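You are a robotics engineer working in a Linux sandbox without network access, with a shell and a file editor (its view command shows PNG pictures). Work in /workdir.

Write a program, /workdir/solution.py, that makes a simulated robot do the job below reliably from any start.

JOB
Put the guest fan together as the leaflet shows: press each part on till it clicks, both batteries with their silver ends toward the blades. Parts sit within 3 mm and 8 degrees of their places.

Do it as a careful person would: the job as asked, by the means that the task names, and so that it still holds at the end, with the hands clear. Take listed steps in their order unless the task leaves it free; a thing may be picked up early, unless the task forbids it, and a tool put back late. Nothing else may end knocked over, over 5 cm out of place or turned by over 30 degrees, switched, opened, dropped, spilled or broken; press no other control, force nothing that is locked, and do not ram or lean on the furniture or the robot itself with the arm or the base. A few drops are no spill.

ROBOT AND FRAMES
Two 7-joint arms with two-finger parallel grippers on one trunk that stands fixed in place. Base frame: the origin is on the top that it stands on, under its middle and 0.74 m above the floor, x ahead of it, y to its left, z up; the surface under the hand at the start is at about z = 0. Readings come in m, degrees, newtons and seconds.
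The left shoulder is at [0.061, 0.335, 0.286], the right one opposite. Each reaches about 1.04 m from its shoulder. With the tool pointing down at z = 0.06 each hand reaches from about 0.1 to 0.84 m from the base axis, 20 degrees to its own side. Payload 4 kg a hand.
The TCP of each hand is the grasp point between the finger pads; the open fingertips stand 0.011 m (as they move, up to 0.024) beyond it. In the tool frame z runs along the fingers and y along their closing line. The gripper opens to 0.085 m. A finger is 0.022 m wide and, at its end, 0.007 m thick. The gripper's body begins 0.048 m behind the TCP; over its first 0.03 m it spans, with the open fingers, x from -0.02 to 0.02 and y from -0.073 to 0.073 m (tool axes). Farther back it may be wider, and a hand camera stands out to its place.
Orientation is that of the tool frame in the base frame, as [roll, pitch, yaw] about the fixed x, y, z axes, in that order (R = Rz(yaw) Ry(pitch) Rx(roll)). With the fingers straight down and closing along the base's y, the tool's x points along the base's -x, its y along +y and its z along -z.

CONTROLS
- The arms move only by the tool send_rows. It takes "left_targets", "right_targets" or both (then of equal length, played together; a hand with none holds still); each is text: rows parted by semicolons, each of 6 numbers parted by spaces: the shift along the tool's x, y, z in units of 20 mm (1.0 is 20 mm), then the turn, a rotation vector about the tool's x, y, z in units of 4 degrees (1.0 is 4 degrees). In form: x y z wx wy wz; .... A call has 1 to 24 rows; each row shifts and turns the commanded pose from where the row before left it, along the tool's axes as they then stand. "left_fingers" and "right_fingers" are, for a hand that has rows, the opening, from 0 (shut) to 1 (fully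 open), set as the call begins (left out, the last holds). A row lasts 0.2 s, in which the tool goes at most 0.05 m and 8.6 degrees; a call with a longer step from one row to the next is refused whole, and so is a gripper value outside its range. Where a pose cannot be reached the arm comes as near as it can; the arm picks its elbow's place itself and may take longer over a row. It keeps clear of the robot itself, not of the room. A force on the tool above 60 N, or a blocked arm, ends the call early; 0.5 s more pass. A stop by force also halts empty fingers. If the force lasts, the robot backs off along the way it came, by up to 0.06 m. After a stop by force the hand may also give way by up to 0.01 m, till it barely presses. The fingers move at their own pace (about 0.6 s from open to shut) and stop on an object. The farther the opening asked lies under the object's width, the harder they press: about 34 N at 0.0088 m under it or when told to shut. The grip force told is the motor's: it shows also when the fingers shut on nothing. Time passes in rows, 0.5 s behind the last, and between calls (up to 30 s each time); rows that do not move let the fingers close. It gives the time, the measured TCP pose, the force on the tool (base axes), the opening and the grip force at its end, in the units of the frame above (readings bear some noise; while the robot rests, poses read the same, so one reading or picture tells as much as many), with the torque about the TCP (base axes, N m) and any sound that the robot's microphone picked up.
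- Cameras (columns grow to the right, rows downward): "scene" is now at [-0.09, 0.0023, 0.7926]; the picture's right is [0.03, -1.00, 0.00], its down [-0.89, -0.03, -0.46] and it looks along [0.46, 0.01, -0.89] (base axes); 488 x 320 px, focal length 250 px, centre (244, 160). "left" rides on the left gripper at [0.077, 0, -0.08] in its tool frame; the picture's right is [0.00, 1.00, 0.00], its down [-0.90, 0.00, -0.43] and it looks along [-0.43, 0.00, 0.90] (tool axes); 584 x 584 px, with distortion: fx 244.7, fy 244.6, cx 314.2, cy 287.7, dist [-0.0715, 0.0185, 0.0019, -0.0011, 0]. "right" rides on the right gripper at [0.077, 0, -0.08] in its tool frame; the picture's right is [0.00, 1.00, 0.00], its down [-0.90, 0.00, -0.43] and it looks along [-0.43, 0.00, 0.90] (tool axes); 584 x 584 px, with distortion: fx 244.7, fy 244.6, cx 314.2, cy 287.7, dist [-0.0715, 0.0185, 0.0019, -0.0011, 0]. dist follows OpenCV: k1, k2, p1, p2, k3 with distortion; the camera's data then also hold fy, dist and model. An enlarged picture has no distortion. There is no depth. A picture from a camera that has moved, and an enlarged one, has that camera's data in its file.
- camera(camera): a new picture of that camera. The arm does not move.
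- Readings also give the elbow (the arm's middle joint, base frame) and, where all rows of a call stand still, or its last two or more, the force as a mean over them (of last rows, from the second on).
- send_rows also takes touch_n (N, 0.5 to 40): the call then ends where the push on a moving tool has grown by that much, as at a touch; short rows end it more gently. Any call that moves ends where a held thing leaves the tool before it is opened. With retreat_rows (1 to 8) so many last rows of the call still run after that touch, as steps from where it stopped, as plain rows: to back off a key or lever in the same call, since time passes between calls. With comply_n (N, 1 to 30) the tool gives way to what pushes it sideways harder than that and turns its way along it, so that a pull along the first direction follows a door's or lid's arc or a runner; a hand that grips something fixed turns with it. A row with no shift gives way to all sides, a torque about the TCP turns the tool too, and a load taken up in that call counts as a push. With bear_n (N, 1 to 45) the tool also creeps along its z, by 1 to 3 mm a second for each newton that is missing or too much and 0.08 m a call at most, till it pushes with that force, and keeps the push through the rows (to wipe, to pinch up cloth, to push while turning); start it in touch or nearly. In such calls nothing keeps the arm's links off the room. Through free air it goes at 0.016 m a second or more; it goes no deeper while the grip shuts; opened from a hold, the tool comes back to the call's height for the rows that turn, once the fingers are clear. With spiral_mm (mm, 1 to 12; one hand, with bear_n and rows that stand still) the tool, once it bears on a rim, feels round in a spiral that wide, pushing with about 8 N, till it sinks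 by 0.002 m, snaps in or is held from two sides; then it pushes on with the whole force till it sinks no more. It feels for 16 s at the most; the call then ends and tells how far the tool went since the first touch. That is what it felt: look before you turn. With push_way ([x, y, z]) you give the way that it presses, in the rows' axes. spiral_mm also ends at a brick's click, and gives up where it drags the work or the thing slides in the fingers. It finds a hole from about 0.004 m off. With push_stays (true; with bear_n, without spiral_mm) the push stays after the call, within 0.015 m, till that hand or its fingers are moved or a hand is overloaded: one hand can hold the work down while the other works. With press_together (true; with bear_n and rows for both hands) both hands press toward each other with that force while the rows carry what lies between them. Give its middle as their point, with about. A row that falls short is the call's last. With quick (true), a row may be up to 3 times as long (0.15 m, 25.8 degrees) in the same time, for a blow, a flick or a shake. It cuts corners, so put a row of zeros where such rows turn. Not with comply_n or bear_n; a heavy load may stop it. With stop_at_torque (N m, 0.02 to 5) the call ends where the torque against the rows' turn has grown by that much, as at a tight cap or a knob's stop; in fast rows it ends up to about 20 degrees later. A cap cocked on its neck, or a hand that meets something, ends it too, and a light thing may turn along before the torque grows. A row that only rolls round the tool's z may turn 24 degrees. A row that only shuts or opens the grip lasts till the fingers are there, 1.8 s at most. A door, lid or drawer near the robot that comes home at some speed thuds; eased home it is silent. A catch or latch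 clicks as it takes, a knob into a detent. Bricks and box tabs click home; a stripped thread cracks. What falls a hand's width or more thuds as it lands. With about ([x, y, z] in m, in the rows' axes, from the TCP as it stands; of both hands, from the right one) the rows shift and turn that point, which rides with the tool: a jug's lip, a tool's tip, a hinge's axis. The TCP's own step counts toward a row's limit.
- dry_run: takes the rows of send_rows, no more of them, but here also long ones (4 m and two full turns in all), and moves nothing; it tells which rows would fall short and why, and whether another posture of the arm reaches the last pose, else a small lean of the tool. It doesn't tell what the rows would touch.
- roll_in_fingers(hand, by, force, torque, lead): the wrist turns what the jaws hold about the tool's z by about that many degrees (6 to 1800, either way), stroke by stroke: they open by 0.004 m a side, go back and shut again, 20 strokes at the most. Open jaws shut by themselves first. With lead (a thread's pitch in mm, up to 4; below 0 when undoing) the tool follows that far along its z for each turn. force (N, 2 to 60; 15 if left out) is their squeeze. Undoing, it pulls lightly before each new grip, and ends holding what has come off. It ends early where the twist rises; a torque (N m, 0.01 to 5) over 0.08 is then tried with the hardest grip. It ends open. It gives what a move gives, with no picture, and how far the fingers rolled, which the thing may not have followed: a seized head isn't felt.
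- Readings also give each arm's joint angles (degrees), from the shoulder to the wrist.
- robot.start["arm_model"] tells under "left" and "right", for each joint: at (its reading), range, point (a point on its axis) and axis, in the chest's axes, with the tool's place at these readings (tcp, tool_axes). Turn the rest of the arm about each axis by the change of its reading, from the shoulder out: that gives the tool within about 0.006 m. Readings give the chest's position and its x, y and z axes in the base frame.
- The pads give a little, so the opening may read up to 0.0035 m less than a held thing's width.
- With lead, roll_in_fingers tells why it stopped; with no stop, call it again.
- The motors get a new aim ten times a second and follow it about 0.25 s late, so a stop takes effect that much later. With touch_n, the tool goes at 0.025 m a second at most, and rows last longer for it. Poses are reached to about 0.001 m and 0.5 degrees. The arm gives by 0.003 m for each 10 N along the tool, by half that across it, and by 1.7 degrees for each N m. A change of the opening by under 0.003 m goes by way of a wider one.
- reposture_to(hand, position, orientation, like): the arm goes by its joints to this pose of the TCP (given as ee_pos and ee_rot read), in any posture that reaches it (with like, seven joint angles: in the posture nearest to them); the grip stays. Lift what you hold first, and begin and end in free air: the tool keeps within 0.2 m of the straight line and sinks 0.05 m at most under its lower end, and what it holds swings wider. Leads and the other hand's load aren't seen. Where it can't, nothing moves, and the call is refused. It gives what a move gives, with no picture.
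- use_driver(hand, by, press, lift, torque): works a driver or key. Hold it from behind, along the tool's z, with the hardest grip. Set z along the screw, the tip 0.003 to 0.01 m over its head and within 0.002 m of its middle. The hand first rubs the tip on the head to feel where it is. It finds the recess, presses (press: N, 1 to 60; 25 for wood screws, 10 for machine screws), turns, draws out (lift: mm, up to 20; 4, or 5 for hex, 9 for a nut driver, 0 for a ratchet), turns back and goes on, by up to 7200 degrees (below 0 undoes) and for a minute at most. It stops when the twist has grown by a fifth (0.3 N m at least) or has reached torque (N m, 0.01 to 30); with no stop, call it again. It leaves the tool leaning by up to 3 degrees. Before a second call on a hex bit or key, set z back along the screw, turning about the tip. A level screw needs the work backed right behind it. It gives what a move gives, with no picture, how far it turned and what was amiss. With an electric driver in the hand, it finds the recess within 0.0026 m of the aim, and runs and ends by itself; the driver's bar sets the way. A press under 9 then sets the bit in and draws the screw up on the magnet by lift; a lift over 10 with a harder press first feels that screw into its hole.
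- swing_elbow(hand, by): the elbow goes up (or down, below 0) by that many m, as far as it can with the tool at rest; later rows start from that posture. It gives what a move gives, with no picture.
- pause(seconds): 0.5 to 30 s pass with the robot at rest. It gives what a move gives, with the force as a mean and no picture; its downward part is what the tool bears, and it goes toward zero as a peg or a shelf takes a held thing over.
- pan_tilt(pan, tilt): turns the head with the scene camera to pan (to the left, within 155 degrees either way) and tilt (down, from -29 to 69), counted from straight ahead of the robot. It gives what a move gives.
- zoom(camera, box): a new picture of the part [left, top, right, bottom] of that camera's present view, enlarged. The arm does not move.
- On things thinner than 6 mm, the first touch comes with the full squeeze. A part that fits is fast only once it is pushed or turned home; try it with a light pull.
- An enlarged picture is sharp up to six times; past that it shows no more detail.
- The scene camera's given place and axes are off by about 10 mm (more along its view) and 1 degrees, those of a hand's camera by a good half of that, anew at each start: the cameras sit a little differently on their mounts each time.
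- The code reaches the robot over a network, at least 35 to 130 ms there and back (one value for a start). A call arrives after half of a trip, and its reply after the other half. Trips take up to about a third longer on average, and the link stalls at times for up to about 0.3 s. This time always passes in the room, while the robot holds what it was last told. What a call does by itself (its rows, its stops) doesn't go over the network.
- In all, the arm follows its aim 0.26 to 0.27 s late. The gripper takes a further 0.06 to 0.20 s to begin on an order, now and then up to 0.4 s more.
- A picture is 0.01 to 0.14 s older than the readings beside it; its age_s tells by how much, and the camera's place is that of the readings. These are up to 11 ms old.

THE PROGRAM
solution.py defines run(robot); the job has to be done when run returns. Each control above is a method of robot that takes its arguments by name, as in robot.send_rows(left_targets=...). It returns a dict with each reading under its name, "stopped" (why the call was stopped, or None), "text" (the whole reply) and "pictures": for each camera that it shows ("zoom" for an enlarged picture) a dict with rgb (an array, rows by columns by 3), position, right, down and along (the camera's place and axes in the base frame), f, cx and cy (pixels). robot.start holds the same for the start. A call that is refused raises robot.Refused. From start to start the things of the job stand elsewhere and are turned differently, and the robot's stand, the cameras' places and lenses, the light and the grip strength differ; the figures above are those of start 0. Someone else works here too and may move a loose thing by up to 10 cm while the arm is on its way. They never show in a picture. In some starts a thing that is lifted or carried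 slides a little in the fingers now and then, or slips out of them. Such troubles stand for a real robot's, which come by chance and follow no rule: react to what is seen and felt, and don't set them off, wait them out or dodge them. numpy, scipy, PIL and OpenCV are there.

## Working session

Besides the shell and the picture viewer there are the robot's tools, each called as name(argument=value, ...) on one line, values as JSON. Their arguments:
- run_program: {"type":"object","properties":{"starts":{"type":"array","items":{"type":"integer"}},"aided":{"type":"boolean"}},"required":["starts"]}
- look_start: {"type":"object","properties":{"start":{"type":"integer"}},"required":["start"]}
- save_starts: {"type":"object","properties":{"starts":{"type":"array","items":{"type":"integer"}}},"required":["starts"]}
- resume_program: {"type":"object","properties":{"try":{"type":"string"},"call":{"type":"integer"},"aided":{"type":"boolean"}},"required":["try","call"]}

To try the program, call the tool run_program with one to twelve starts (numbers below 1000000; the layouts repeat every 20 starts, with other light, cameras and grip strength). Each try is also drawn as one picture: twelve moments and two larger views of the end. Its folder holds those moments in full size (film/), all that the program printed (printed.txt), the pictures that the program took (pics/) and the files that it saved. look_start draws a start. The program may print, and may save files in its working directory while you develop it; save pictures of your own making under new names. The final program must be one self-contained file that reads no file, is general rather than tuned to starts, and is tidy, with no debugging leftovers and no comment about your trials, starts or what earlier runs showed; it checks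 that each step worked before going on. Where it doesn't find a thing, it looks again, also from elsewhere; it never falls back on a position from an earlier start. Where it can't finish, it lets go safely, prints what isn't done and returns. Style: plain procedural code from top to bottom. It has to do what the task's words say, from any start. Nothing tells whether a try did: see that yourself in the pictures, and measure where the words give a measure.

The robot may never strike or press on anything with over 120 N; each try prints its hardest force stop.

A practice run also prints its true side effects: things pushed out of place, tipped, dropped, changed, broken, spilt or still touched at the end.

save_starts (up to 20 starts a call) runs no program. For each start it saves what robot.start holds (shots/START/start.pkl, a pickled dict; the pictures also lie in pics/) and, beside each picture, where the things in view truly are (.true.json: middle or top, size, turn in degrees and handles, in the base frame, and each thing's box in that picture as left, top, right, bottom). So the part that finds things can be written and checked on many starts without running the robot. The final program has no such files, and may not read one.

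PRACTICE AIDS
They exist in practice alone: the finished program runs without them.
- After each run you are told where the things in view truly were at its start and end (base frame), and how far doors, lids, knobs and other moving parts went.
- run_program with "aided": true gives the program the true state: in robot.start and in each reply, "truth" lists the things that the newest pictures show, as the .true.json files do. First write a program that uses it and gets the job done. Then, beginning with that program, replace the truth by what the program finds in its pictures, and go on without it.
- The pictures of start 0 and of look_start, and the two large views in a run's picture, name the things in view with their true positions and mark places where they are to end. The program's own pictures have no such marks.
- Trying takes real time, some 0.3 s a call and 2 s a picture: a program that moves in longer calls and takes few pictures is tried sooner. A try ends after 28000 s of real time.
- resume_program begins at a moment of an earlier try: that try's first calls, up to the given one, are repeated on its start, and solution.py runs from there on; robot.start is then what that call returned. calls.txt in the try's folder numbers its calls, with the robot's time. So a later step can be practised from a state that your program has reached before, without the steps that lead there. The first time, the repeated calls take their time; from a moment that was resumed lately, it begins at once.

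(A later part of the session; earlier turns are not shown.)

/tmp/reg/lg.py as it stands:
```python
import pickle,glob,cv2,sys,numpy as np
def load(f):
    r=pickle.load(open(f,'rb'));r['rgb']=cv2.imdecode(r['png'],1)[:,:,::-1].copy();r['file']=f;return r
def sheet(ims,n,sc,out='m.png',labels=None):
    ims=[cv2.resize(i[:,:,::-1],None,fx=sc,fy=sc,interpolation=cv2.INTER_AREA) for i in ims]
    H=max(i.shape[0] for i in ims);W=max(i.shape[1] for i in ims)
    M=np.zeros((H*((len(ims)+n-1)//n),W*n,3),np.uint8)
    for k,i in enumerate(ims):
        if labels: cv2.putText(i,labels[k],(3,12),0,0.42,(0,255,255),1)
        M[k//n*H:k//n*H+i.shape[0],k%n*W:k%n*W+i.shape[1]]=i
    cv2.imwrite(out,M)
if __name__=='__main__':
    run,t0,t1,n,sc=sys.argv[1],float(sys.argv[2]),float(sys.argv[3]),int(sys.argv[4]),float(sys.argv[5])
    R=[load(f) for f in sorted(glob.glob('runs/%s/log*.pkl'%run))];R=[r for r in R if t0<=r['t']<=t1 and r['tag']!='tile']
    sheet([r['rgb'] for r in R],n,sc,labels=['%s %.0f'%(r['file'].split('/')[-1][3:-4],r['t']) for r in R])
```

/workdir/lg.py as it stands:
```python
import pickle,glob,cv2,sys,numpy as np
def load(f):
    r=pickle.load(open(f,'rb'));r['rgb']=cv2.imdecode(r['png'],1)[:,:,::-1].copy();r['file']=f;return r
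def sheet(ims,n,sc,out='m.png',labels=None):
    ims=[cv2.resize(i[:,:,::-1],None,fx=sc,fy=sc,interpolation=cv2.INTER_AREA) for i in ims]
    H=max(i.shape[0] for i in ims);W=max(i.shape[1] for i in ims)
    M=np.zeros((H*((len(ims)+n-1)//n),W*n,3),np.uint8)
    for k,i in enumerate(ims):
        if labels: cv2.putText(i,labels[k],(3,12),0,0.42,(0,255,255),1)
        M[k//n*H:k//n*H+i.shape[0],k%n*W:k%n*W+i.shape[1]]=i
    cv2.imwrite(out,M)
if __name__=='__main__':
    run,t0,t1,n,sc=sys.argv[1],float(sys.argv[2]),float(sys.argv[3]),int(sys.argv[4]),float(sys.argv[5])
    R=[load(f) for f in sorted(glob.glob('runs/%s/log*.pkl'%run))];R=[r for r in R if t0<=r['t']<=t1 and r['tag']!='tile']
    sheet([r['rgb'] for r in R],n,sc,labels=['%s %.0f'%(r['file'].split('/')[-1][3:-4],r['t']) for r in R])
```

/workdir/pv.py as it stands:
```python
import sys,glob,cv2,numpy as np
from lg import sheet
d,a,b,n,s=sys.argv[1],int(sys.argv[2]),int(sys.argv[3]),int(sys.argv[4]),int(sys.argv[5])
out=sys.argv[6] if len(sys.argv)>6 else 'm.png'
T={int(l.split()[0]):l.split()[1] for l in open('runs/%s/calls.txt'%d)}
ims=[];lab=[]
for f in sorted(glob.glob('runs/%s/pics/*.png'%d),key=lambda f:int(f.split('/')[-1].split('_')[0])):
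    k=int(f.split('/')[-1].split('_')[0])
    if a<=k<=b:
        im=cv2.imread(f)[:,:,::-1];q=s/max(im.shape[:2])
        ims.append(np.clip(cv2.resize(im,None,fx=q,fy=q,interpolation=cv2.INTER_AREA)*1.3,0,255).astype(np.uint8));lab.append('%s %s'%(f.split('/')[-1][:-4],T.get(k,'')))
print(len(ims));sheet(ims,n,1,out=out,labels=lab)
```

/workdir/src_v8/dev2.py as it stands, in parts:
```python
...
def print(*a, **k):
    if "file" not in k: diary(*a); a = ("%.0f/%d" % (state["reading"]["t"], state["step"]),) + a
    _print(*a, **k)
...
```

View /workdir/m.png

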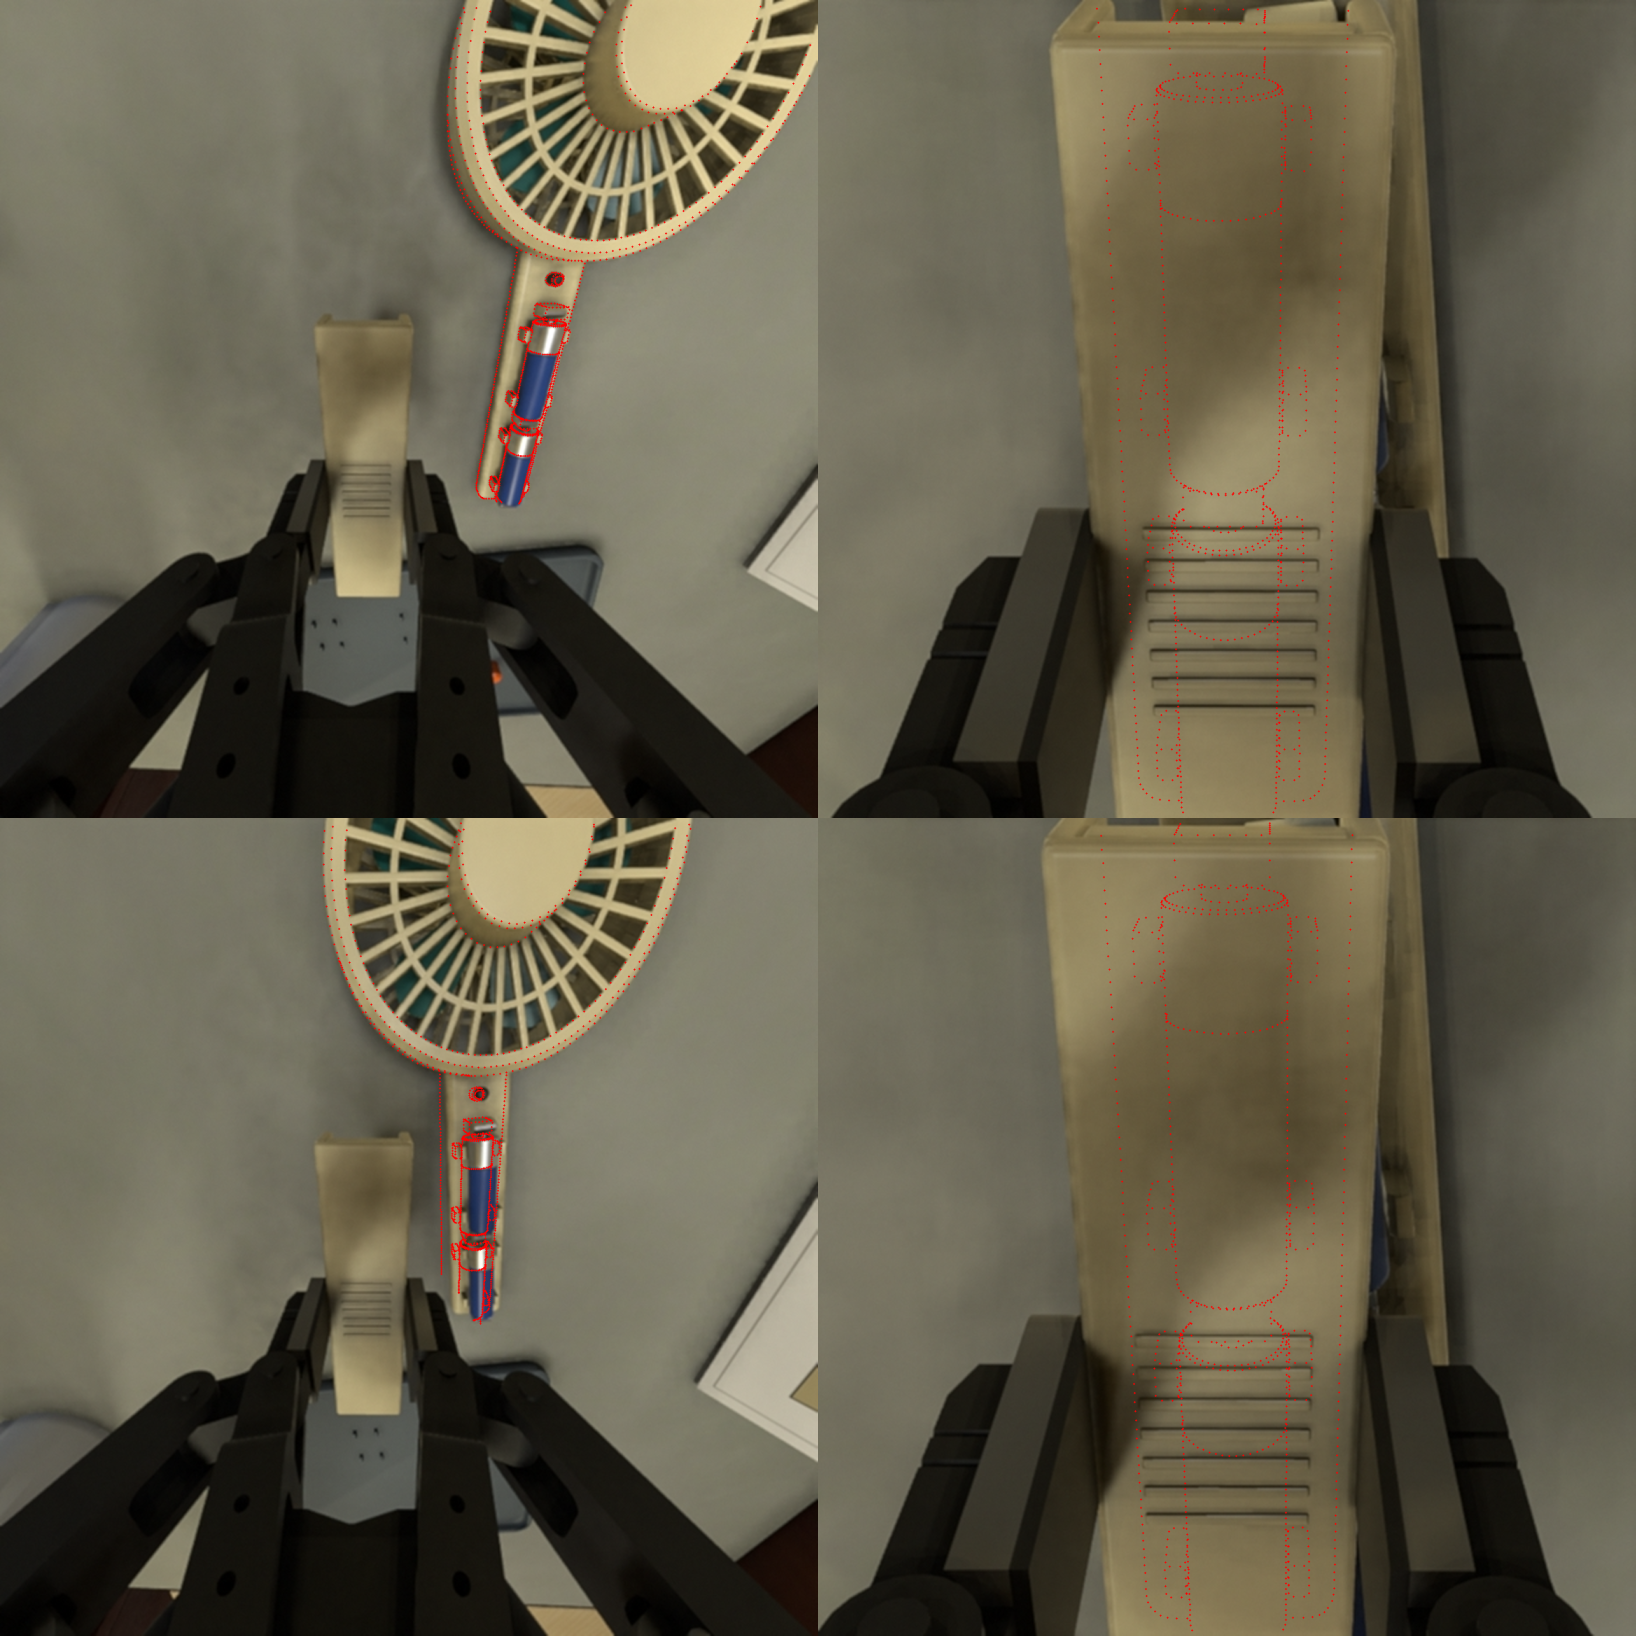

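```bash
cd /workdir && sed -n 1473,1720p solution.py; sed -n 545,583p solution.py
```

```text
def obstacles(but=None, but_kind=None):
    """Points along the upper edges of all that stands on the table."""
    things = [(thing["kind"], thing["pose"]) for thing in state["things"] if thing is not but and thing["kind"] != but_kind]
    things += [("body", state["body"])] + [(STEPS[step][0], seat_of(step)) for step in range(state["step"])]
    return np.concatenate([placed(pose, FOOTPRINTS[kind]) for kind, pose in things])


def near(points, position, distance):
    return points[np.linalg.norm(points[:, :2] - position[:2], axis=1) < distance]


def finger_gap(tool, opening, points, width=0.0):
    """How near the fingers come to these points while they close from this opening to that width."""
    x, y, z = placed(inverse(tool), points).T
    above = fingertip(opening) - z
    outer = opening / 2 + np.interp(above, [0.002, 0.006, 0.02, 0.07], [0.007, 0.012, 0.014, 0.05])
    return float(np.max([abs(x) - FINGER_HALF_WIDTH, abs(y) - outer, width / 2 - abs(y), -above], axis=0).min(initial=1.0))


def lowest_corner(tool, opening):
    """The height of the lowest corner of the fingers."""
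    corners = [[a * FINGER_HALF_WIDTH, b * (opening / 2 + 0.007), fingertip(opening)] for a in (1, -1) for b in (1, -1)]
    return float(placed(tool, corners)[:, 2].min())


def hand_gap(tool, points):
    """How near the gripper's body and its camera come to the table or to these points."""
    middles, radii = placed(tool, HAND_BALLS[2:, :3]), HAND_BALLS[2:, 3]
    distances = np.linalg.norm(middles[:, None] - points, axis=2).min(1, initial=1.0)
    return float((np.minimum(distances, middles[:, 2] - TRAY_FLOOR) - radii).min())


def tallest_under(tool, points):
    """The height of the tallest of these points under the held part; 0 if there is none."""
    length, radius = PARTS[state["held"]["kind"]]["plan"]
    position, axes = chain(tool, state["held"]["in_hand"])
    x, y, _ = ((points - position) @ turn("z", heading(axes[:, 0]))).T
    return float(points[np.hypot(np.maximum(abs(x) - length, 0), y) < radius + 0.007, 2].max(initial=0.0))


def exposure(poses, points):
    """The length of a route with the held part. Stretches over other things, where it could not fall softly, count sixfold."""
    return sum(apart(before, pose) * (1 + 5 * (tallest_under(pose, points) > 0)) for before, pose in zip(poses, poses[1:]))


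def clear_route(hand, start, goal):
    """A route for the held part that leads round the other things where that is easy."""
    points, widest = obstacles(), max(0.38, abs(start[0][1]), abs(goal[0][1])) + 0.01
    routes = [route(hand, start, goal, bow) for bow in (0, 0.035, -0.035, 0.07, -0.07, 0.12, -0.12)]
    routes = routes[:1] + [poses for poses in routes[1:] if max(abs(p[1]) for p, _ in poses) < widest]
    return min(routes, key=lambda poses: exposure([start] + poses, points) + 0.05 * max(strain(hand, pose) for pose in poses))


def skim_height(start, goal):
    """The lowest that the held part's foot may be on the straight way between these poses of the tool."""
    held, points, poses = state["held"], obstacles(), between(start, goal, 14)
    height = max(tallest_under(pose, points) for pose in poses) + 0.007
    while height < CARRY_HEIGHT and min(finger_gap(raised(pose, height - chain(pose, held["in_hand"])[0][2]), held["grip"]["width"], points)
                                        for pose in poses) < 0.005:
        height += 0.003
    return min(height, CARRY_HEIGHT)


# ---------------------------------------------------------------- choosing grips

def make_grip(kind, yaw, lean, shift, slack, width=None):
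    """A way to hold a part: the tool's pose in the part's frame, and the opening to come down with."""
    part = PARTS[kind]
    width = width or part["width"]
    R = tool_axes(yaw, lean)
    low_corner = FINGER_HALF_WIDTH * abs(R[2, 0]) - shift * R[2, 0]
    tips = max(part["tip"], part["least"] + low_corner) * UP + shift * R[:, 0]
    cost = (lean / 20) ** 2 + (abs(shift) / 0.004) ** 2 * (kind != "switch cap") + (0.014 - slack) / 0.006
    return dict(pose=(tips - fingertip(width) * R[:, 2], R), width=width, opening=width + slack, cost=cost)


def grips_for(kind):
    leans = {"cover": (-12, 0, 12, 25, 38), "battery": (-10, 0, 10)}.get(kind, (-15, -8, 0, 8, 15, 22))
    shifts = {"switch cap": (-0.0042, 0.0042, 0.006), "cover": (0,), "battery": (0,)}.get(kind, (-0.003, 0, 0.003))
    return [make_grip(kind, yaw, lean, shift, slack) for yaw in ((0, 180) if kind == "battery" else (0,))
            for lean in leans for shift in shifts for slack in (0.012, 0.005)]


def spare_grips_for(kind):
    """Grips that do for moving a part to a better place, though not for fitting it."""
    if kind == "battery":
        across = [make_grip(kind, yaw, 0, shift, 0.005) for yaw in (0, 180) for shift in (-0.01, 0.01)]
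        return across + [make_grip(kind, yaw, lean, shift, 0.012, width=0.051)
                         for yaw in (90, -90) for lean in (-15, 0, 15, 25) for shift in (-0.005, 0, 0.005)]
    if kind == "cover":
        return [make_grip(kind, 0, lean, shift, 0.008) for lean in (-10, 0, 10) for shift in (-0.02, 0.02)]
    return []


def tipped_grips_for(kind):
    """Grips round the middle of a part that has tipped over: across it, or else from end to end."""
    part = PARTS[kind]
    ends = [(turn("x", roll) @ tool_axes(0, lean), part["height"] / 2, part["height"]) for roll in (90, -90) for lean in (-15, 0, 15)]
    if kind == "cover":
        ways, holds = ends, [(0, -0.004, 0.0), (0, -0.001, 0.5)]
    else:
        ways = [(tool_axes(0, lean), min(part["height"] / 2, 0.009), part["width"]) for lean in range(-180, 180, 10)]
        ways += ends[1::3] * (kind != "battery")
        holds = [(shift, depth, 400 * (0.005 - depth) + 150 * abs(shift))
                 for shift in (0, 0.004, -0.004, 0.007, -0.007) for depth in (0.002, 0.0035, 0.005)]
    return [dict(pose=(middle * UP + R @ [shift, 0, depth - fingertip(width)], R), width=width, opening=width + slack,
                 cost=cost + (0.014 - slack) / 0.006)
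            for R, middle, width in ways for shift, depth, cost in holds for slack in (0.012, 0.005)]


def overturning_grips():
    """Leaning grips near one end of a cover that lies on its back, for tipping it over its other end."""
    on_back = (0.0175 * UP, turn("x", 180))
    grips = [(make_grip("cover", 0, lean, 0, slack), np.sign(lean), cost + (0.014 - slack) / 0.006)
             for lean, cost in ((48, 0), (40, 1), (-36, 6)) for slack in (0.012, 0.005)]
    return [dict(grip, pose=chain(on_back, (grip["pose"][0] + [0.04 * end, 0, 0], grip["pose"][1])), end=end, cost=cost)
            for grip, end, cost in grips]


def gripping(kind, pose, grip):
    """The tool's pose for this grip on a part at this pose. The pads stay upright where the part leans only slightly."""
    position, axes = chain(pose, grip["pose"])
    if abs(axes[2, 1]) > 0.25:
        return position, axes
    levelling = Rotation.align_vectors([axes[:, 1] * [1, 1, 0]], [axes[:, 1]])[0].as_matrix()
    middle = middle_of(kind, pose)
    return middle + levelling @ (position - middle) + abs(axes[2, 1]) * grip["width"] / 2 * UP, levelling @ axes


def most_upright(kind, grip):
    """The most upright pose in which a part held thus can be let go, relative to a place on the table."""
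    if "end" in grip:
        far_end, R = np.array([-0.062 * grip["end"], 0, 0]), turn("y", -76 * grip["end"])
        return 0.0, (far_end - R @ far_end, R)
    turns = [turn("x", roll) @ tool_axes(0, lean) for roll in ((0, 50, -50) if kind == "cover" else (0,)) for lean in range(-50, 51, 10)]
    choices = []
    for R in [grip["pose"][1]] + turns:
        part = chain((np.zeros(3), R), inverse(grip["pose"]))
        lift = -min(lowest_of(kind, part), lowest_corner((np.zeros(3), R), grip["width"]))
        if hand_gap((lift * UP, R), np.zeros((0, 3))) > 0:
            choices.append((tilt_of(part) / 10 + 600 * (lowest_of(kind, part) + lift), (np.array([0, 0, part[0][2] + lift]), part[1])))
    return min(choices, key=lambda choice: choice[0])


def best_rescue(thing):
    """The cost, hand, grip and turn for picking up a part that leans, lies on something or has tipped over."""
    kind, pose = thing["kind"], thing["pose"]
    tipped = tilt_of(pose) > 40
    if tipped and kind in ("rotor", "guard"):
        return np.inf, None, None, None
    points = near(obstacles(but=thing), pose[0], 0.2)
    close, floor = near(points, pose[0], 0.075), max(floor_at(pose[0]), lowest_of(kind, pose))
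    spins = PARTS[kind]["spins"]
    choices = [(np.inf, None, None, None)]
    grips = tipped_grips_for(kind) if tipped else grips_for(kind) + spare_grips_for(kind)
    for grip in overturning_grips() if kind == "cover" and tilt_of(pose) > 135 else grips:
        tools = [(spin, gripping(kind, spun(pose, spin), grip)) for spin in spins]
        tools = [(spin, tool) for spin, tool in tools if tool[1][2, 2] < -0.65 and abs(tool[1][2, 1]) < (0.2 if tipped else 0.55)
                 and lowest_corner(tool, grip["opening"]) > floor + 0.0012 and hand_gap(tool, points) > 0]
        left_over = most_upright(kind, grip)[0] if tools else 0
        for spin, tool in tools:
            crowding = max(0.0, 0.003 - finger_gap(tool, grip["opening"], close, grip["width"]))
            cost = grip["cost"] + left_over + 30 * chain(spun(pose, spin), grip["pose"])[1][2, 1] ** 2 + min(25.0, (crowding / 0.001) ** 2)
            choices += [(cost + working_strain(hand, tool) + 6 * failures(hand, tool), hand, grip, spin) for hand in HANDS]
    return min(choices, key=lambda choice: choice[0])


def slot_height(grip, spin):
    """How far above its seat the switch cap is when the fingers are about to meet the guard or the cover."""
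    edges = np.array([[-0.0087, 0, 0.0222], [-0.011, 0, 0.0254], [0.009, 0, 0.018]])
    pose = chain((np.zeros(3), turn("z", spin)), grip["pose"])
    for height in np.arange(0.005, 0.03, 0.0005):
        if finger_gap(raised(pose, height), grip["opening"], edges) > 0.001:
            break
    return height


def failures(hand, tool):
    """How often this hand has failed in about this pose during the present step."""
    return sum(hand == other and np.linalg.norm(tool[0] - bad[0]) < 0.03 and np.trace(tool[1].T @ bad[1]) > 2.85
               for other, bad in state["failed"])


def easiest_spin(hand, pose, grip, spins, points=None):
    """The cost and the turn with which the hand best holds a part at this pose."""
    choices = []
    for spin in spins:
        tool = chain(spun(pose, spin), grip["pose"])
        cost = working_strain(hand, tool)
        if points is not None and cost < 30:
            cost += min(12.0, (max(0.0, 0.004 - finger_gap(tool, grip["opening"], points)) / 0.0016) ** 2)
            cost += 6 * failures(hand, tool)
        choices.append((cost, spin))
    return min(choices)


def easiest_seating(hand, grip, step):
    kind = STEPS[step][0]
    if kind != "switch cap":
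        return easiest_spin(hand, seat_of(step), grip, PARTS[kind]["spins"])
    return min((easiest_spin(hand, seat_of(step), grip, [spin])[0] + (slot_height(grip, spin) / 0.008) ** 3, spin)
               for spin in (0, 180))


def best_pick(thing, grips, step=None):
    """The cost, hand, grip and turn for picking a thing up; with a step, for fitting it too."""
    points = near(obstacles(but=thing), thing["pose"][0], 0.075)
    choices = []
    for hand in HANDS:
        for grip in grips:
            cost, spin = easiest_spin(hand, thing["pose"], grip, PARTS[thing["kind"]]["spins"], points)
            if step is not None and cost < 30:
                cost += easiest_seating(hand, grip, step)[0]
            choices.append((cost + grip["cost"] + 0.4 * state["parked"][hand], hand, grip, spin))
    return min(choices, key=lambda choice: choice[0])


def free_spots(kind, close_to):
    """Places on the bare table or on a tray with room for this part, the nearest and most central first."""
    points, room = obstacles(), sum(PARTS[kind]["plan"]) + 0.025
    spots = [np.array([x, y, 0.0]) for x in np.arange(0.16, 0.47, 0.02) for y in np.arange(-0.36, 0.37, 0.02)]
    if state["leaflet"] is not None:
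        spots = [spot for spot in spots if placed(inverse(state["leaflet"]), spot)[0] < -room - 0.03]
    spots = [spot + floor_at(spot) * UP for spot in spots if not len(near(points, spot, room))]
    return sorted(spots, key=lambda spot: np.linalg.norm((spot - close_to)[:2]) + 3 * max(0.0, abs(spot[1]) - 0.16))


def stopovers(hand):
    """Poses to set the held part down at, the best first: near by, and easy to fit from."""
    held, here, points = state["held"], held_pose(hand)[0], obstacles()
    kind, lying = held["kind"], most_upright(held["kind"], held["grip"])[1]
    upright, best = [grip for grip in grips_for(kind) if grip["cost"] < 0.4], []
    for spot in free_spots(kind, here)[:60:8]:
        choices = []
        for spin in range(0, 360, 30):
            pose = chain((spot, turn("z", spin)), lying)
            tool = tool_for(pose)
            cost = working_strain(hand, tool) + 5 * np.linalg.norm(spot - here)
            cost += 20 * (hand_gap(tool, points) < 0.02 * ("end" in held["grip"]) or finger_gap(tool, held["grip"]["opening"], points) < 0.005)
            if len(PARTS[kind]["spins"]) < 3 and cost < 10:
                cost += min(10.0, best_pick(dict(kind=kind, pose=(spot, turn("z", spin))), upright, held["step"])[0]) - 10
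            choices.append((cost, pose))
        cost, pose = min(choices, key=lambda choice: choice[0])
        way = route(hand, raised(state["aim"][hand], 0.03), raised(tool_for(pose), CARRY_HEIGHT))
        best.append((cost + min(10.0, max(strain(hand, tool) for tool in way) / 3), pose))
    return [pose for cost, pose in sorted(best, key=lambda choice: choice[0]) if cost < 20]



COVER_SOLIDS = [block(-61.7, 61.7, -14.3, 14.3, 12.3, 17.1)] + [block(-61.85, 61.85, 11.5 * side, 14.45 * side, 0, 16.95) for side in (1, -1)]
SOCKET = [circle(4.3, -0.01, 24), circle(3.3, -0.01, 24)]
BAY_SOLIDS = [lathe((2.75, 12), (2.75, 17.5), (1.8, 18.7), count=16) + [64, 0, 0]] \
    + [block(x - 2.6, x + 2.6, -5, 5, 12, 23.5) for x in (77.55, 134.55, 191.55)] \
    + [block(x - 2.9, x + 2.9, 7.4 * side, 10.3 * side, 12, 19.7) for x in (88.9, 123.2, 145.9, 180.2) for side in (1, -1)]
SHAPES = {
    "motor": shape([lathe(*rounded(11.95, 0, 17.9, 1.1)), lathe((1.95, 17.9), (1.95, 28.3), (1, 30))], [circle(11, 18.1)], 0.8),
    "rotor": shape([lathe((12, 0), (12, 16.1), (11.35, 16.9)), lathe((2.9, 16.9), (2.9, 21), (1.6, 22))]
                   + [blade(angle) for angle in range(0, 360, 72)], spacing=1.5),
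    "rotor cap": shape([lathe((10.5, 0), (10.5, 9.05), (8.5, 11.1))], SOCKET),
    "guard": shape([lathe((56, 0), (56, 13), (53.1, 16.1)), lathe((17.5, 16.1), (17.5, 31.4), (16.8, 32.5))], [circle(49, 16.3)], 2.5),
    "battery": shape([lying(lathe((6.6, -23.7), (7, -23.3), (7, -10.2))), lying(lathe((7, -10.2), (7, 24.7), (6.5, 25.2))),
                      lying(lathe((2.55, -25.2), (2.55, -23.7), count=16))]),
    "cover": shape(COVER_SOLIDS, [bar(x, 0.8, 9, 17.7) for x in range(-12, 13, 4)], 1.2),
    "switch cap": shape([lathe((7, 0), (7, 10.1), (4.7, 12.1))], SOCKET, 0.7),
    "body": shape([lathe((52.05, 0), (52.05, 24.5), (51, 26.1)), handle()] + BAY_SOLIDS,
                  [circle(49, 26.3)] + [cross_mark(middle) for middle in CROSSES] + [bar(x, 3, 0.95, 12.3) for x in (123.8, 180.8)], 1.6),
}
COVER_FROM_AFAR = shape(COVER_SOLIDS, spacing=2.0)
TRAY_SHAPE = shape([], [slab(-140, 140, 120, 10, 12), slab(-132, 132, 112, 8, 8)], 5.0)
LEAFLET_CORNERS = np.array([[np.tan(np.radians(LEAFLET_LEAN)) * z, side * LEAFLET_HALF_WIDTH, z]
                            for side, z in ((-1, 0), (1, 0), (1, LEAFLET_TOP), (-1, LEAFLET_TOP))])
LEAFLET_SHAPE = shape([], [LEAFLET_CORNERS * 1000], 5.0)
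# Points along the upper edges of each thing, for keeping the fingers and what they hold off it.
FOOTPRINTS = {
    "motor": outline(circle(12, 18), circle(2, 30, 4)),
    "rotor": outline(circle(44, 8), circle(28, 8), circle(12, 17), circle(3, 22, 4)),
    "rotor cap": outline(circle(10.5, 11)),
    "guard": outline(circle(56, 14), circle(51, 16), circle(34, 16), circle(17.5, 32.5)),
    "battery": outline(slab(-25, 25, 7, 10, 1), bar(0, 25, 2, 14)),
    "cover": outline(slab(-62, 62, 14.5, 18, 1), bar(0, 55, 5, 18)),
    "switch cap": outline(circle(7, 12)),
    "body": np.r_[outline(circle(52, 26), circle(49, 26), circle(31, 1), circle(13, 1), slab(52, 197, 14.5, 12, 1)),
                  np.concatenate([solid[solid[:, 2] > 12] for solid in BAY_SOLIDS]) / 1000],
    "tray": outline(slab(-140, 140, 120, 12, 1), slab(-135, 135, 115, 12, 1)),
}
```

```bash
cd /workdir && cat src/dev.py src/dev2.py; ls -ld --time-style=full-iso runs/069_start271 runs/069_start280 runs/070_start281 runs/070_start290 runs/068* | awk '{print $7,$9}'; nproc
```

```text
import pickle
LOG = []
def note(*a):
    print("  %.0f" % state["reading"]["t"], *a)
def log(tag, picture, **more):
    rec = {k: v for k, v in picture.items() if k not in ("rgb", "cache")}
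    rec.update(png=cv2.imencode(".png", picture["rgb"][:, :, ::-1])[1], tag=tag, t=state["reading"]["t"], step=state["step"],
               truth=state.get("truth"), body=state["body"], **more)
    if state["held"]: rec["held"] = dict(state["held"])
    with open("log%03d_%s.pkl" % (len(LOG), tag), "wb") as f: pickle.dump(rec, f)
    LOG.append(tag)
_call = call
def call(control, **arguments):
    reply = _call(control, **arguments)
    if "truth" in reply and control in ("camera", "zoom"): state["truth"] = reply["truth"]
    if "left_elbow" in reply:
        for h in HANDS:
            e = reply[h + "_elbow"]
            if (e[2] < 0.3 or abs(e[1]) > 0.5) and not state.get("warned" + h) == state["step"]:
                state["warned" + h] = state["step"]; note("ELBOW", h, e, round(wrist_twist(h, measured(h))))
    for l in reply["text"].splitlines():
        if "reach" in l and control != "swing_elbow": note("TEXT", control, l[:420], [(measured(h)[0] * 1e3).round().tolist() for h in HANDS])
        if l.startswith("heard"): note(l, control, [round(reply[h + "_wrist_force"][2]) for h in HANDS] if "left_elbow" in reply else "")
    return reply


clicked = lambda: state["clicked"]
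NAMES = {"fan motor": "motor", "five-blade rotor": "rotor", "rotor cap": "rotor cap", "fan guard": "guard", "blue battery": "battery",
         "battery cover": "cover", "switch cap": "switch cap", "fan body": "body"}
DIARY = open("diary.txt", "w")
def diary(*a):
    print("%.0f" % state["reading"]["t"], state["step"], *a, file=DIARY, flush=True)
def truth_near(kind, p):
    out = []
    for t in state.get("truth") or []:
        if NAMES.get(t["name"]) != kind: continue
        u = towards(t["yaw"]); q = np.r_[t["centre"][:2], t["foot_top_z"][0]] - {"body": 0.0725, "rotor": 0.003}.get(kind, 0) * u
        out.append((np.linalg.norm(q - p), q, t))
    return min(out, key=lambda o: o[0])[1:] if out else (None, None)
def versus(kind, pose, axes=np.eye(3)):
    q, t = truth_near(kind, pose[0])
    return "" if t is None else "T%s yaw%.0f tilt%d" % ((axes.T @ (q - pose[0]) * 1e3).round(1), wrap(t["yaw"] - heading(pose[1][:, 0])), t["tilt"])
def log_found(kind, fits):
    diary("found", kind, [(round(a, 2), (q[0][:2] * 1e3).round().astype(int).tolist()) for a, q in sorted(fits, key=lambda f: -f[0])[:4]])
def log_fit(kind, agreement, pose):
    diary("fit", kind, np.round(agreement, 2), (pose[0] * 1e3).round(1), "yaw%.1f tilt%.1f" % (heading(pose[1][:, 0]), tilt_of(pose)), versus(kind, pose, pose[1] if kind == "body" else np.eye(3)))
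def log_seat(agreement, pose):
    s = np.array([STEPS[state["step"]][1], 0, 0]); b = state["body"]
    diary("seat", "%.2f" % agreement, (b[1].T @ (placed(pose, s) - placed(b, s)) * 1e3).round(1)[:2], "yaw%.1f" % wrap(heading(pose[1][:, 0]) - heading(b[1][:, 0])), versus("body", b, b[1]), versus("body", pose, b[1]))
def log_held(kind, agreement, pose, expected, tool):
    d = lambda q: np.r_[tool[1].T @ (q[0] - expected[0]) * 1e3, np.degrees(Rotation.from_matrix(tool[1].T @ q[1] @ expected[1].T @ tool[1]).as_rotvec())[1]].round(1)
    diary("held", kind, "%.2f" % agreement, d(pose), versus(kind, expected, tool[1]), "w%.1f" % (reading(state["held"]["hand"], "gripper_width") * 1e3))
def log_survey():
    diary("survey", (state["body"][0] * 1e3).round(), [(t["kind"], (t["pose"][0] * 1e3).round().astype(int).tolist()) for t in state["things"]])
_note, _print, _press = note, print, press
def note(*a):
    diary(*a)
def print(*a, **k):
    if "file" not in k: diary(*a); a = ("%.0f/%d" % (state["reading"]["t"], state["step"]),) + a
    _print(*a, **k)
TRACE = []
def trace(hand, h):
    f = state["body"][1].T @ reading(hand, "wrist_force")
    TRACE.append("%.1f:%.0f,%.0f,%.0f%s" % (h * 1e3, *f, "*" * clicked()))
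def press(hand, force, above_seat):
    TRACE.clear(); r = _press(hand, force, above_seat); diary("pressed", r, hand, " ".join(TRACE)); return r
np.set_printoptions(suppress=True)
_settle = settle
def settle(hand, pose, **k):
    try:
        return _settle(hand, pose, **k)
    except Trouble:
        diary("unsettled", hand, "off", ((pose[0] - measured(hand)[0]) * 1e3).round(1), "rot", np.degrees(Rotation.from_matrix(pose[1] @ measured(hand)[1].T).as_rotvec()).round(1),
              "F", reading(hand, "wrist_force"), "q", reading(hand, "joint angles"), "post %.0f" % (post_gap(pose) * 1e3), "z", pose[1][:, 2].round(2), "x", pose[1][:, 0].round(2))
        raise
12:44:31.327343367 runs/068_start249
12:45:38.399340355 runs/068_start252
12:45:12.887341501 runs/068_start254
12:43:37.915345766 runs/068_start260
12:43:51.267345166 runs/068_start262
12:43:35.195345888 runs/068_start265
13:06:56.211282970 runs/069_start271
13:07:06.387282513 runs/069_start280
13:27:30.307227548 runs/070_start281
13:27:08.835228512 runs/070_start290
2
```

```bash
cd /workdir && cat > solution.py <<'E'
import numpy as np
def show(r, tag):
    print(tag, r.get("t"), r.get("right_ee_pos"), r.get("right_ee_rot"), r.get("right_wrist_force"), r.get("right_joint angles"), r.get("right_gripper_width"))
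    for t in r.get("truth") or []:
        if t["name"] in ("battery cover", "fan body"): print("   ", t["name"], t["centre"], t["foot_top_z"], t["yaw"], t["tilt"])
def run(robot):
    show(robot.start, "start")
    show(robot.camera(camera="right"), "cam")
    show(robot.pause(seconds=1), "pause")
    show(robot.camera(camera="right"), "cam")
    for i in range(12):
        r = robot.send_rows(right_targets="0 0.36 0 0 0 0")
        show(r, "step %d" % i)
        if i in (5, 8, 11): show(robot.camera(camera="right"), "cam")
E
```

```text
(no output)
```

resume_program(try="070_start288", call=513, aided=true)

```text
start 288: the program ran to its end; ended at 710 s after 18 calls; force stops 0; side effects: guest fan cover is still touched; picture: runs/071_start288/film.png
truly, at the start (base frame, m): fan body middle [0.347, -0.019, 0.013], turned -84.0 degrees; fan motor middle [0.45, -0.015, 0.015], turned -168.0 degrees; five-blade rotor middle [0.244, 0.331, 0.016], turned -23.0 degrees; rotor cap middle [0.165, -0.136, 0.006], turned -135.0 degrees; fan guard middle [0.378, 0.287, 0.021], turned -179.0 degrees; blue battery middle [0.329, -0.252, 0.012], turned 179.0 degrees; blue battery middle [0.24, -0.12, 0.007], turned -122.0 degrees; battery cover middle [0.456, -0.339, 0.014], turned 105.0 degrees; switch cap middle [0.407, -0.345, 0.011], turned 125.0 degrees; fan head tray middle [0.33, 0.289, 0.006], turned -95.0 degrees; fan handle tray middle [0.34, -0.331, 0.006], turned -77.0 degrees; guest fan leaflet middle [0.644, 0.022, 0.133], turned -85.0 degrees
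truly, at the end (base frame, m): fan body middle [0.347, -0.018, 0.013], turned -85.0 degrees; fan motor middle [0.34, 0.055, 0.019], turned -9.0 degrees; five-blade rotor middle [0.343, 0.055, 0.032], turned 11.0 degrees; fan guard middle [0.34, 0.055, 0.037], turned 143.0 degrees; battery cover middle [0.356, -0.079, 0.037], turned -84.0 degrees; fan handle tray middle [0.34, -0.331, 0.006], turned -77.0 degrees; guest fan leaflet middle [0.644, 0.022, 0.133], turned -85.0 degrees; fan head tray middle [0.33, 0.289, 0.006], turned -95.0 degrees
 [0.298, -0.085, 0.038] [0.028, 0.047] -84.0 0
step 4 704.2 [0.3051, -0.0827, 0.063] [-180.0, 0.3, 95.7] [0.2, -1.0, 0.2] [16.6, 36.5, -40.0, 122.6, 41.6, 35.6, 9.1] 0.0287
    fan body [0.347, -0.018, 0.013] [0.0, 0.026] -85.0 0
    battery cover [0.305, -0.083, 0.038] [0.029, 0.047] -84.0 0
step 5 705.0 [0.3125, -0.0827, 0.0626] [180.0, 0.3, 95.6] [0.5, -0.3, -1.1] [15.8, 37.0, -40.1, 121.6, 41.4, 36.2, 10.3] 0.0287
    fan body [0.347, -0.018, 0.013] [0.0, 0.026] -85.0 0
    battery cover [0.313, -0.083, 0.038] [0.028, 0.047] -84.0 0
cam None None None None None None
    fan body [0.347, -0.018, 0.013] [0.0, 0.026] -85.0 0
    battery cover [0.313, -0.083, 0.038] [0.029, 0.047] -84.0 0
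step 6 705.9 [0.3201, -0.082, 0.0616] [-179.9, 0.3, 95.6] [-0.7, -0.1, -0.5] [15.2, 37.6, -40.1, 120.5, 41.4, 36.7, 11.3] 0.0287
    fan body [0.347, -0.018, 0.013] [0.0, 0.026] -85.0 0
    battery cover [0.32, -0.083, 0.037] [0.027, 0.046] -84.0 0
step 7 706.7 [0.3269, -0.0805, 0.062] [180.0, 0.3, 95.6] [0.2, -0.7, -0.4] [14.8, 38.0, -40.1, 119.4, 41.3, 37.4, 12.3] 0.0287
    fan body [0.347, -0.018, 0.013] [0.0, 0.026] -85.0 0
    battery cover [0.327, -0.081, 0.037] [0.028, 0.047] -84.0 0
step 8 707.5 [0.3335, -0.0805, 0.0617] [180.0, 0.3, 95.6] [-0.4, -0.5, 0.0] [14.2, 38.5, -40.2, 118.5, 41.2, 38.0, 13.3] 0.0287
    fan body [0.347, -0.018, 0.013] [0.0, 0.026] -85.0 0
    battery cover [0.334, -0.081, 0.037] [0.028, 0.046] -84.0 0
cam None None None None None None
    fan body [0.347, -0.018, 0.013] [0.0, 0.026] -85.0 0
    battery cover [0.334, -0.081, 0.037] [0.028, 0.046] -84.0 0
step 9 708.4 [0.341, -0.0805, 0.0625] [180.0, 0.3, 95.6] [-0.2, -0.5, -0.3] [13.5, 38.9, -40.3, 117.5, 41.0, 38.7, 14.4] 0.0287
    fan body [0.347, -0.018, 0.013] [0.0, 0.026] -85.0 0
    battery cover [0.341, -0.081, 0.038] [0.028, 0.047] -84.0 0
step 10 709.2 [0.3479, -0.0801, 0.0617] [-179.9, 0.3, 95.6] [0.1, 0.3, -0.9] [13.1, 39.5, -40.3, 116.5, 41.0, 39.2, 15.3] 0.0287
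    fan body [0.347, -0.018, 0.013] [0.0, 0.026] -85.0 0
    battery cover [0.348, -0.081, 0.037] [0.027, 0.046] -84.0 0
step 11 710.0 [0.3552, -0.0791, 0.062] [-180.0, 0.3, 95.7] [0.0, 0.5, 0.0] [12.6, 40.0, -40.4, 115.3, 40.8, 39.9, 16.4] 0.0287
    fan body [0.347, -0.018, 0.013] [0.0, 0.026] -85.0 0
    battery cover [0.355, -0.08, 0.037] [0.028, 0.046] -84.0 0
cam None None None None None None
    fan body [0.347, -0.018, 0.013] [0.0, 0.026] -85.0 0
    battery cover [0.356, -0.079, 0.037] [0.028, 0.047] -84.0 0
```

```bash
cd /workdir && awk '$2>585 && $2<700 {printf "%s:%s:%s ", $1,$2,$4}' runs/070_start284/calls.txt | sed 's/send_rows/r/g' | fold -w 200; for n in 434 436 477 479 521 523 530; do echo $n $(cat runs/070_start284/pics/${n}_zoom.json); done; sed -n 143,152p solution.py; sed -n 147,152p final_v4.py
```

```text
422:589.7:r 423:591.9:r 424:591.9:zoom 425:594.5:r 426:594.5:zoom 427:597.1:r 428:597.2:zoom 429:603.3:r 430:605.7:r 431:605.8:zoom 432:607.6:r 433:607.8:zoom 434:608.6:r 435:610.7:r 436:611.5:r 437:6
12.3:r 438:613.1:r 439:615.0:r 440:615.8:r 441:617.6:r 442:619.0:r 443:620.2:r 444:622.4:r 445:625.0:r 446:628.1:reposture_to 447:629.1:pan_tilt 448:629.2:camera 449:629.2:zoom 450:629.3:zoom 451:629.
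4:zoom 452:629.4:zoom 453:629.5:zoom 454:629.5:zoom 455:629.6:zoom 456:629.7:zoom 457:629.7:zoom 458:629.8:zoom 459:629.9:zoom 460:629.9:zoom 461:646.5:r 462:650.3:r 463:650.4:zoom 464:655.1:r 465:657
.3:r 466:657.3:zoom 467:659.9:r 468:660.0:zoom 469:662.6:r 470:662.6:zoom 471:667.8:r 472:669.1:r 473:669.2:zoom 474:671.0:r 475:671.1:zoom 476:671.9:r 477:673.7:r 478:674.5:r 479:675.3:r 480:676.0:r 
481:677.8:r 482:677.9:zoom 483:679.5:r 484:686.6:r 485:688.9:swing_elbow 486:690.1:r 487:690.1:zoom 488:693.5:zoom 489:694.6:r 490:696.0:r 491:697.6:r 492:697.6:zoom 493:698.2:zoom 494:699.1:r 495:699
.8:r 434 {"position": [0.336, -0.1249, 0.1889], "right": [1.0, 0.0014, 0.0011], "down": [0.0005, -0.8314, 0.5557], "along": [0.0017, -0.5557, -0.8314], "f": 1747.0, "cx": 332.7, "cy": 549.6, "age_s": 0.031}
436 {"position": [0.3331, -0.1343, 0.1186], "right": [1.0, 0.0013, -0.0023], "down": [0.0024, -0.8355, 0.5495], "along": [-0.0013, -0.5495, -0.8355], "f": 2970.9, "cx": 379.9, "cy": 44.7, "age_s": 0.044}
477 {"position": [0.3, -0.2644, 0.2178], "right": [-0.8154, 0.5788, 0.0031], "down": [0.5694, 0.8012, 0.1843], "along": [0.1042, 0.152, -0.9829], "f": 1871.6, "cx": 331.8, "cy": 139.7, "age_s": 0.026}
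479 {"position": [0.3003, -0.2643, 0.1478], "right": [-0.8158, 0.5784, 0.0027], "down": [0.5689, 0.8014, 0.1846], "along": [0.1046, 0.1522, -0.9829], "f": 2893.2, "cx": 359.6, "cy": -311.2, "age_s": 0.046}
521 {"position": [0.3269, -0.2756, 0.2173], "right": [-0.9996, 0.03, 0.0011], "down": [0.0297, 0.9826, 0.1835], "along": [0.0045, 0.1834, -0.9831], "f": 1847.1, "cx": 319.7, "cy": 141.7, "age_s": 0.045}
523 {"position": [0.3264, -0.2759, 0.148], "right": [-0.9995, 0.0301, 0.0008], "down": [0.0298, 0.9826, 0.1834], "along": [0.0047, 0.1833, -0.983], "f": 2893.2, "cx": 359.6, "cy": -323.2, "age_s": 0.038}
530 {"position": [0.3259, -0.2751, 0.1323], "right": [-0.9996, 0.0298, 0.0004], "down": [0.0294, 0.9827, 0.183], "along": [0.005, 0.183, -0.9831], "f": 2042.0, "cx": 348.1, "cy": -228.2, "age_s": 0.038}
def fingertip(width):
    """How far the fingertips stand beyond the TCP at this opening."""
    return float(np.interp(width, [0, 0.015, 0.026, 0.038, 0.051, 0.065, 0.085],
                           [0.0238, 0.0242, 0.0238, 0.0229, 0.0208, 0.0176, 0.011]))
```

```bash
cd /workdir && cat > solution.py <<'E'
import numpy as np
def show(r, tag):
    print(tag, r.get("t"), r.get("left_ee_pos"), r.get("left_ee_rot"), r.get("left_wrist_force"), r.get("left_gripper_width"), r.get("left_finger_force"))
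    print(tag, r.get("t"), r.get("right_ee_pos"), r.get("right_ee_rot"), r.get("right_wrist_force"), r.get("right_gripper_width"), r.get("right_finger_force"))
    for t in r.get("truth") or []:
        if t["name"] in ("switch cap", "fan handle tray"): print("   ", t)
def run(robot):
    show(robot.start, "start")
    h = "left" if robot.start["left_ee_pos"][2] < 0.1 else "right"
    show(robot.zoom(camera=h, box=[230,280,400,450]), "cam")
    show(robot.send_rows(**{h+"_targets": "0 0 0 0 0 0;"*3+"0 0 0 0 0 0", h+"_fingers": 0}), "shut")
    show(robot.zoom(camera=h, box=[230,280,400,450]), "cam")
    show(robot.pause(seconds=1), "pause")
E
```

```text
(no output)
```

resume_program(try="070_start284", call=438, aided=true)

```text
start 284: the program ran to its end; ended at 617 s after 4 calls; force stops 0; side effects: guest fan key is still touched; picture: runs/072_start284/film.png
truly, at the start (base frame, m): fan body middle [0.44, -0.006, 0.013], turned -102.0 degrees; fan motor middle [0.261, 0.164, 0.02], turned -45.0 degrees; five-blade rotor middle [0.295, 0.308, 0.016], turned -84.0 degrees; rotor cap middle [0.184, -0.016, 0.006], turned -57.0 degrees; fan guard middle [0.451, 0.232, 0.021], turned -103.0 degrees; blue battery middle [0.196, -0.076, 0.007], turned -95.0 degrees; blue battery middle [0.351, -0.374, 0.012], turned 33.0 degrees; battery cover middle [0.323, -0.268, 0.014], turned 178.0 degrees; switch cap middle [0.334, -0.22, 0.011], turned -51.0 degrees; fan head tray middle [0.366, 0.278, 0.006], turned -84.0 degrees; fan handle tray middle [0.346, -0.328, 0.006], turned -87.0 degrees; guest fan leaflet middle [0.653, -0.045, 0.133], turned -89.0 degrees
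truly, at the end (base frame, m): fan body middle [0.439, -0.007, 0.013], turned -102.0 degrees; fan motor middle [0.455, 0.064, 0.019], turned -93.0 degrees; five-blade rotor middle [0.457, 0.063, 0.032], turned -21.0 degrees; rotor cap middle [0.455, 0.064, 0.044], turned -38.0 degrees; fan guard middle [0.455, 0.064, 0.037], turned -40.0 degrees; blue battery middle [0.432, -0.039, 0.02], turned -102.0 degrees; battery cover middle [0.427, -0.067, 0.021], turned -102.0 degrees; switch cap middle [0.33, -0.223, 0.011], turned -53.0 degrees; fan handle tray middle [0.347, -0.33, 0.006], turned -87.0 degrees; guest fan leaflet middle [0.653, -0.045, 0.133], turned -89.0 degrees
start 613.1 [0.3312, -0.2207, 0.0374] [179.8, -14.9, -125.3] [0.6, 0.3, 1.6] 0.0264 0.0
start 613.1 [0.4892, -0.4101, 0.5076] [-179.9, -30.0, -9.7] [0.4, 0.7, -0.5] 0.0221 0.0
    {'name': 'switch cap', 'centre': [0.332, -0.221, 0.011], 'size': [0.014, 0.014, 0.012], 'yaw': -52.0, 'tilt': 0, 'foot_top_z': [0.005, 0.017]}
    {'name': 'fan handle tray', 'centre': [0.346, -0.328, 0.006], 'size': [0.24, 0.28, 0.012], 'yaw': -87.0, 'tilt': 0, 'foot_top_z': [0.0, 0.012]}
cam None None None None None None
cam None None None None None None
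    {'name': 'switch cap', 'centre': [0.332, -0.221, 0.011], 'size': [0.014, 0.014, 0.012], 'yaw': -52.0, 'tilt': 0, 'foot_top_z': [0.005, 0.017]}
    {'name': 'fan handle tray', 'centre': [0.346, -0.328, 0.006], 'size': [0.24, 0.28, 0.012], 'yaw': -87.0, 'tilt': 0, 'foot_top_z': [0.0, 0.012]}
shut 614.9 [0.332, -0.2216, 0.042] [-179.5, -15.2, -125.5] [0.0, -0.8, 7.2] 0.0 15.0
shut 614.9 [0.4892, -0.4101, 0.5077] [-179.9, -30.0, -9.7] [0.0, -0.3, 0.8] 0.0221 0.1
    {'name': 'switch cap', 'centre': [0.33, -0.223, 0.011], 'size': [0.014, 0.014, 0.012], 'yaw': -53.0, 'tilt': 0, 'foot_top_z': [0.005, 0.017]}
    {'name': 'fan handle tray', 'centre': [0.347, -0.33, 0.006], 'size': [0.24, 0.28, 0.012], 'yaw': -87.0, 'tilt': 0, 'foot_top_z': [0.0, 0.012]}
cam None None None None None None
cam None None None None None None
    {'name': 'switch cap', 'centre': [0.33, -0.223, 0.011], 'size': [0.014, 0.014, 0.012], 'yaw': -53.0, 'tilt': 0, 'foot_top_z': [0.005, 0.017]}
    {'name': 'fan handle tray', 'centre': [0.347, -0.33, 0.006], 'size': [0.24, 0.28, 0.012], 'yaw': -87.0, 'tilt': 0, 'foot_top_z': [0.0, 0.012]}
pause 616.5 [0.332, -0.2216, 0.042] [-179.5, -15.2, -125.5] [0.2, -1.2, 6.6] 0.0 15.0
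pause 616.5 [0.4892, -0.4101, 0.5077] [-179.9, -30.0, -9.7] [-0.7, 0.5, -0.3] 0.0221 0.1
    {'name': 'switch cap', 'centre': [0.33, -0.223, 0.011], 'size': [0.014, 0.014, 0.012], 'yaw': -53.0, 'tilt': 0, 'foot_top_z': [0.005, 0.017]}
    {'name': 'fan handle tray', 'centre': [0.347, -0.33, 0.006], 'size': [0.24, 0.28, 0.012], 'yaw': -87.0, 'tilt': 0, 'foot_top_z': [0.0, 0.012]}
```

```bash
cd /workdir && cp final_v4.py solution.py; python pv.py 072_start284 0 900 3 500 m.png
```

```text
2
```

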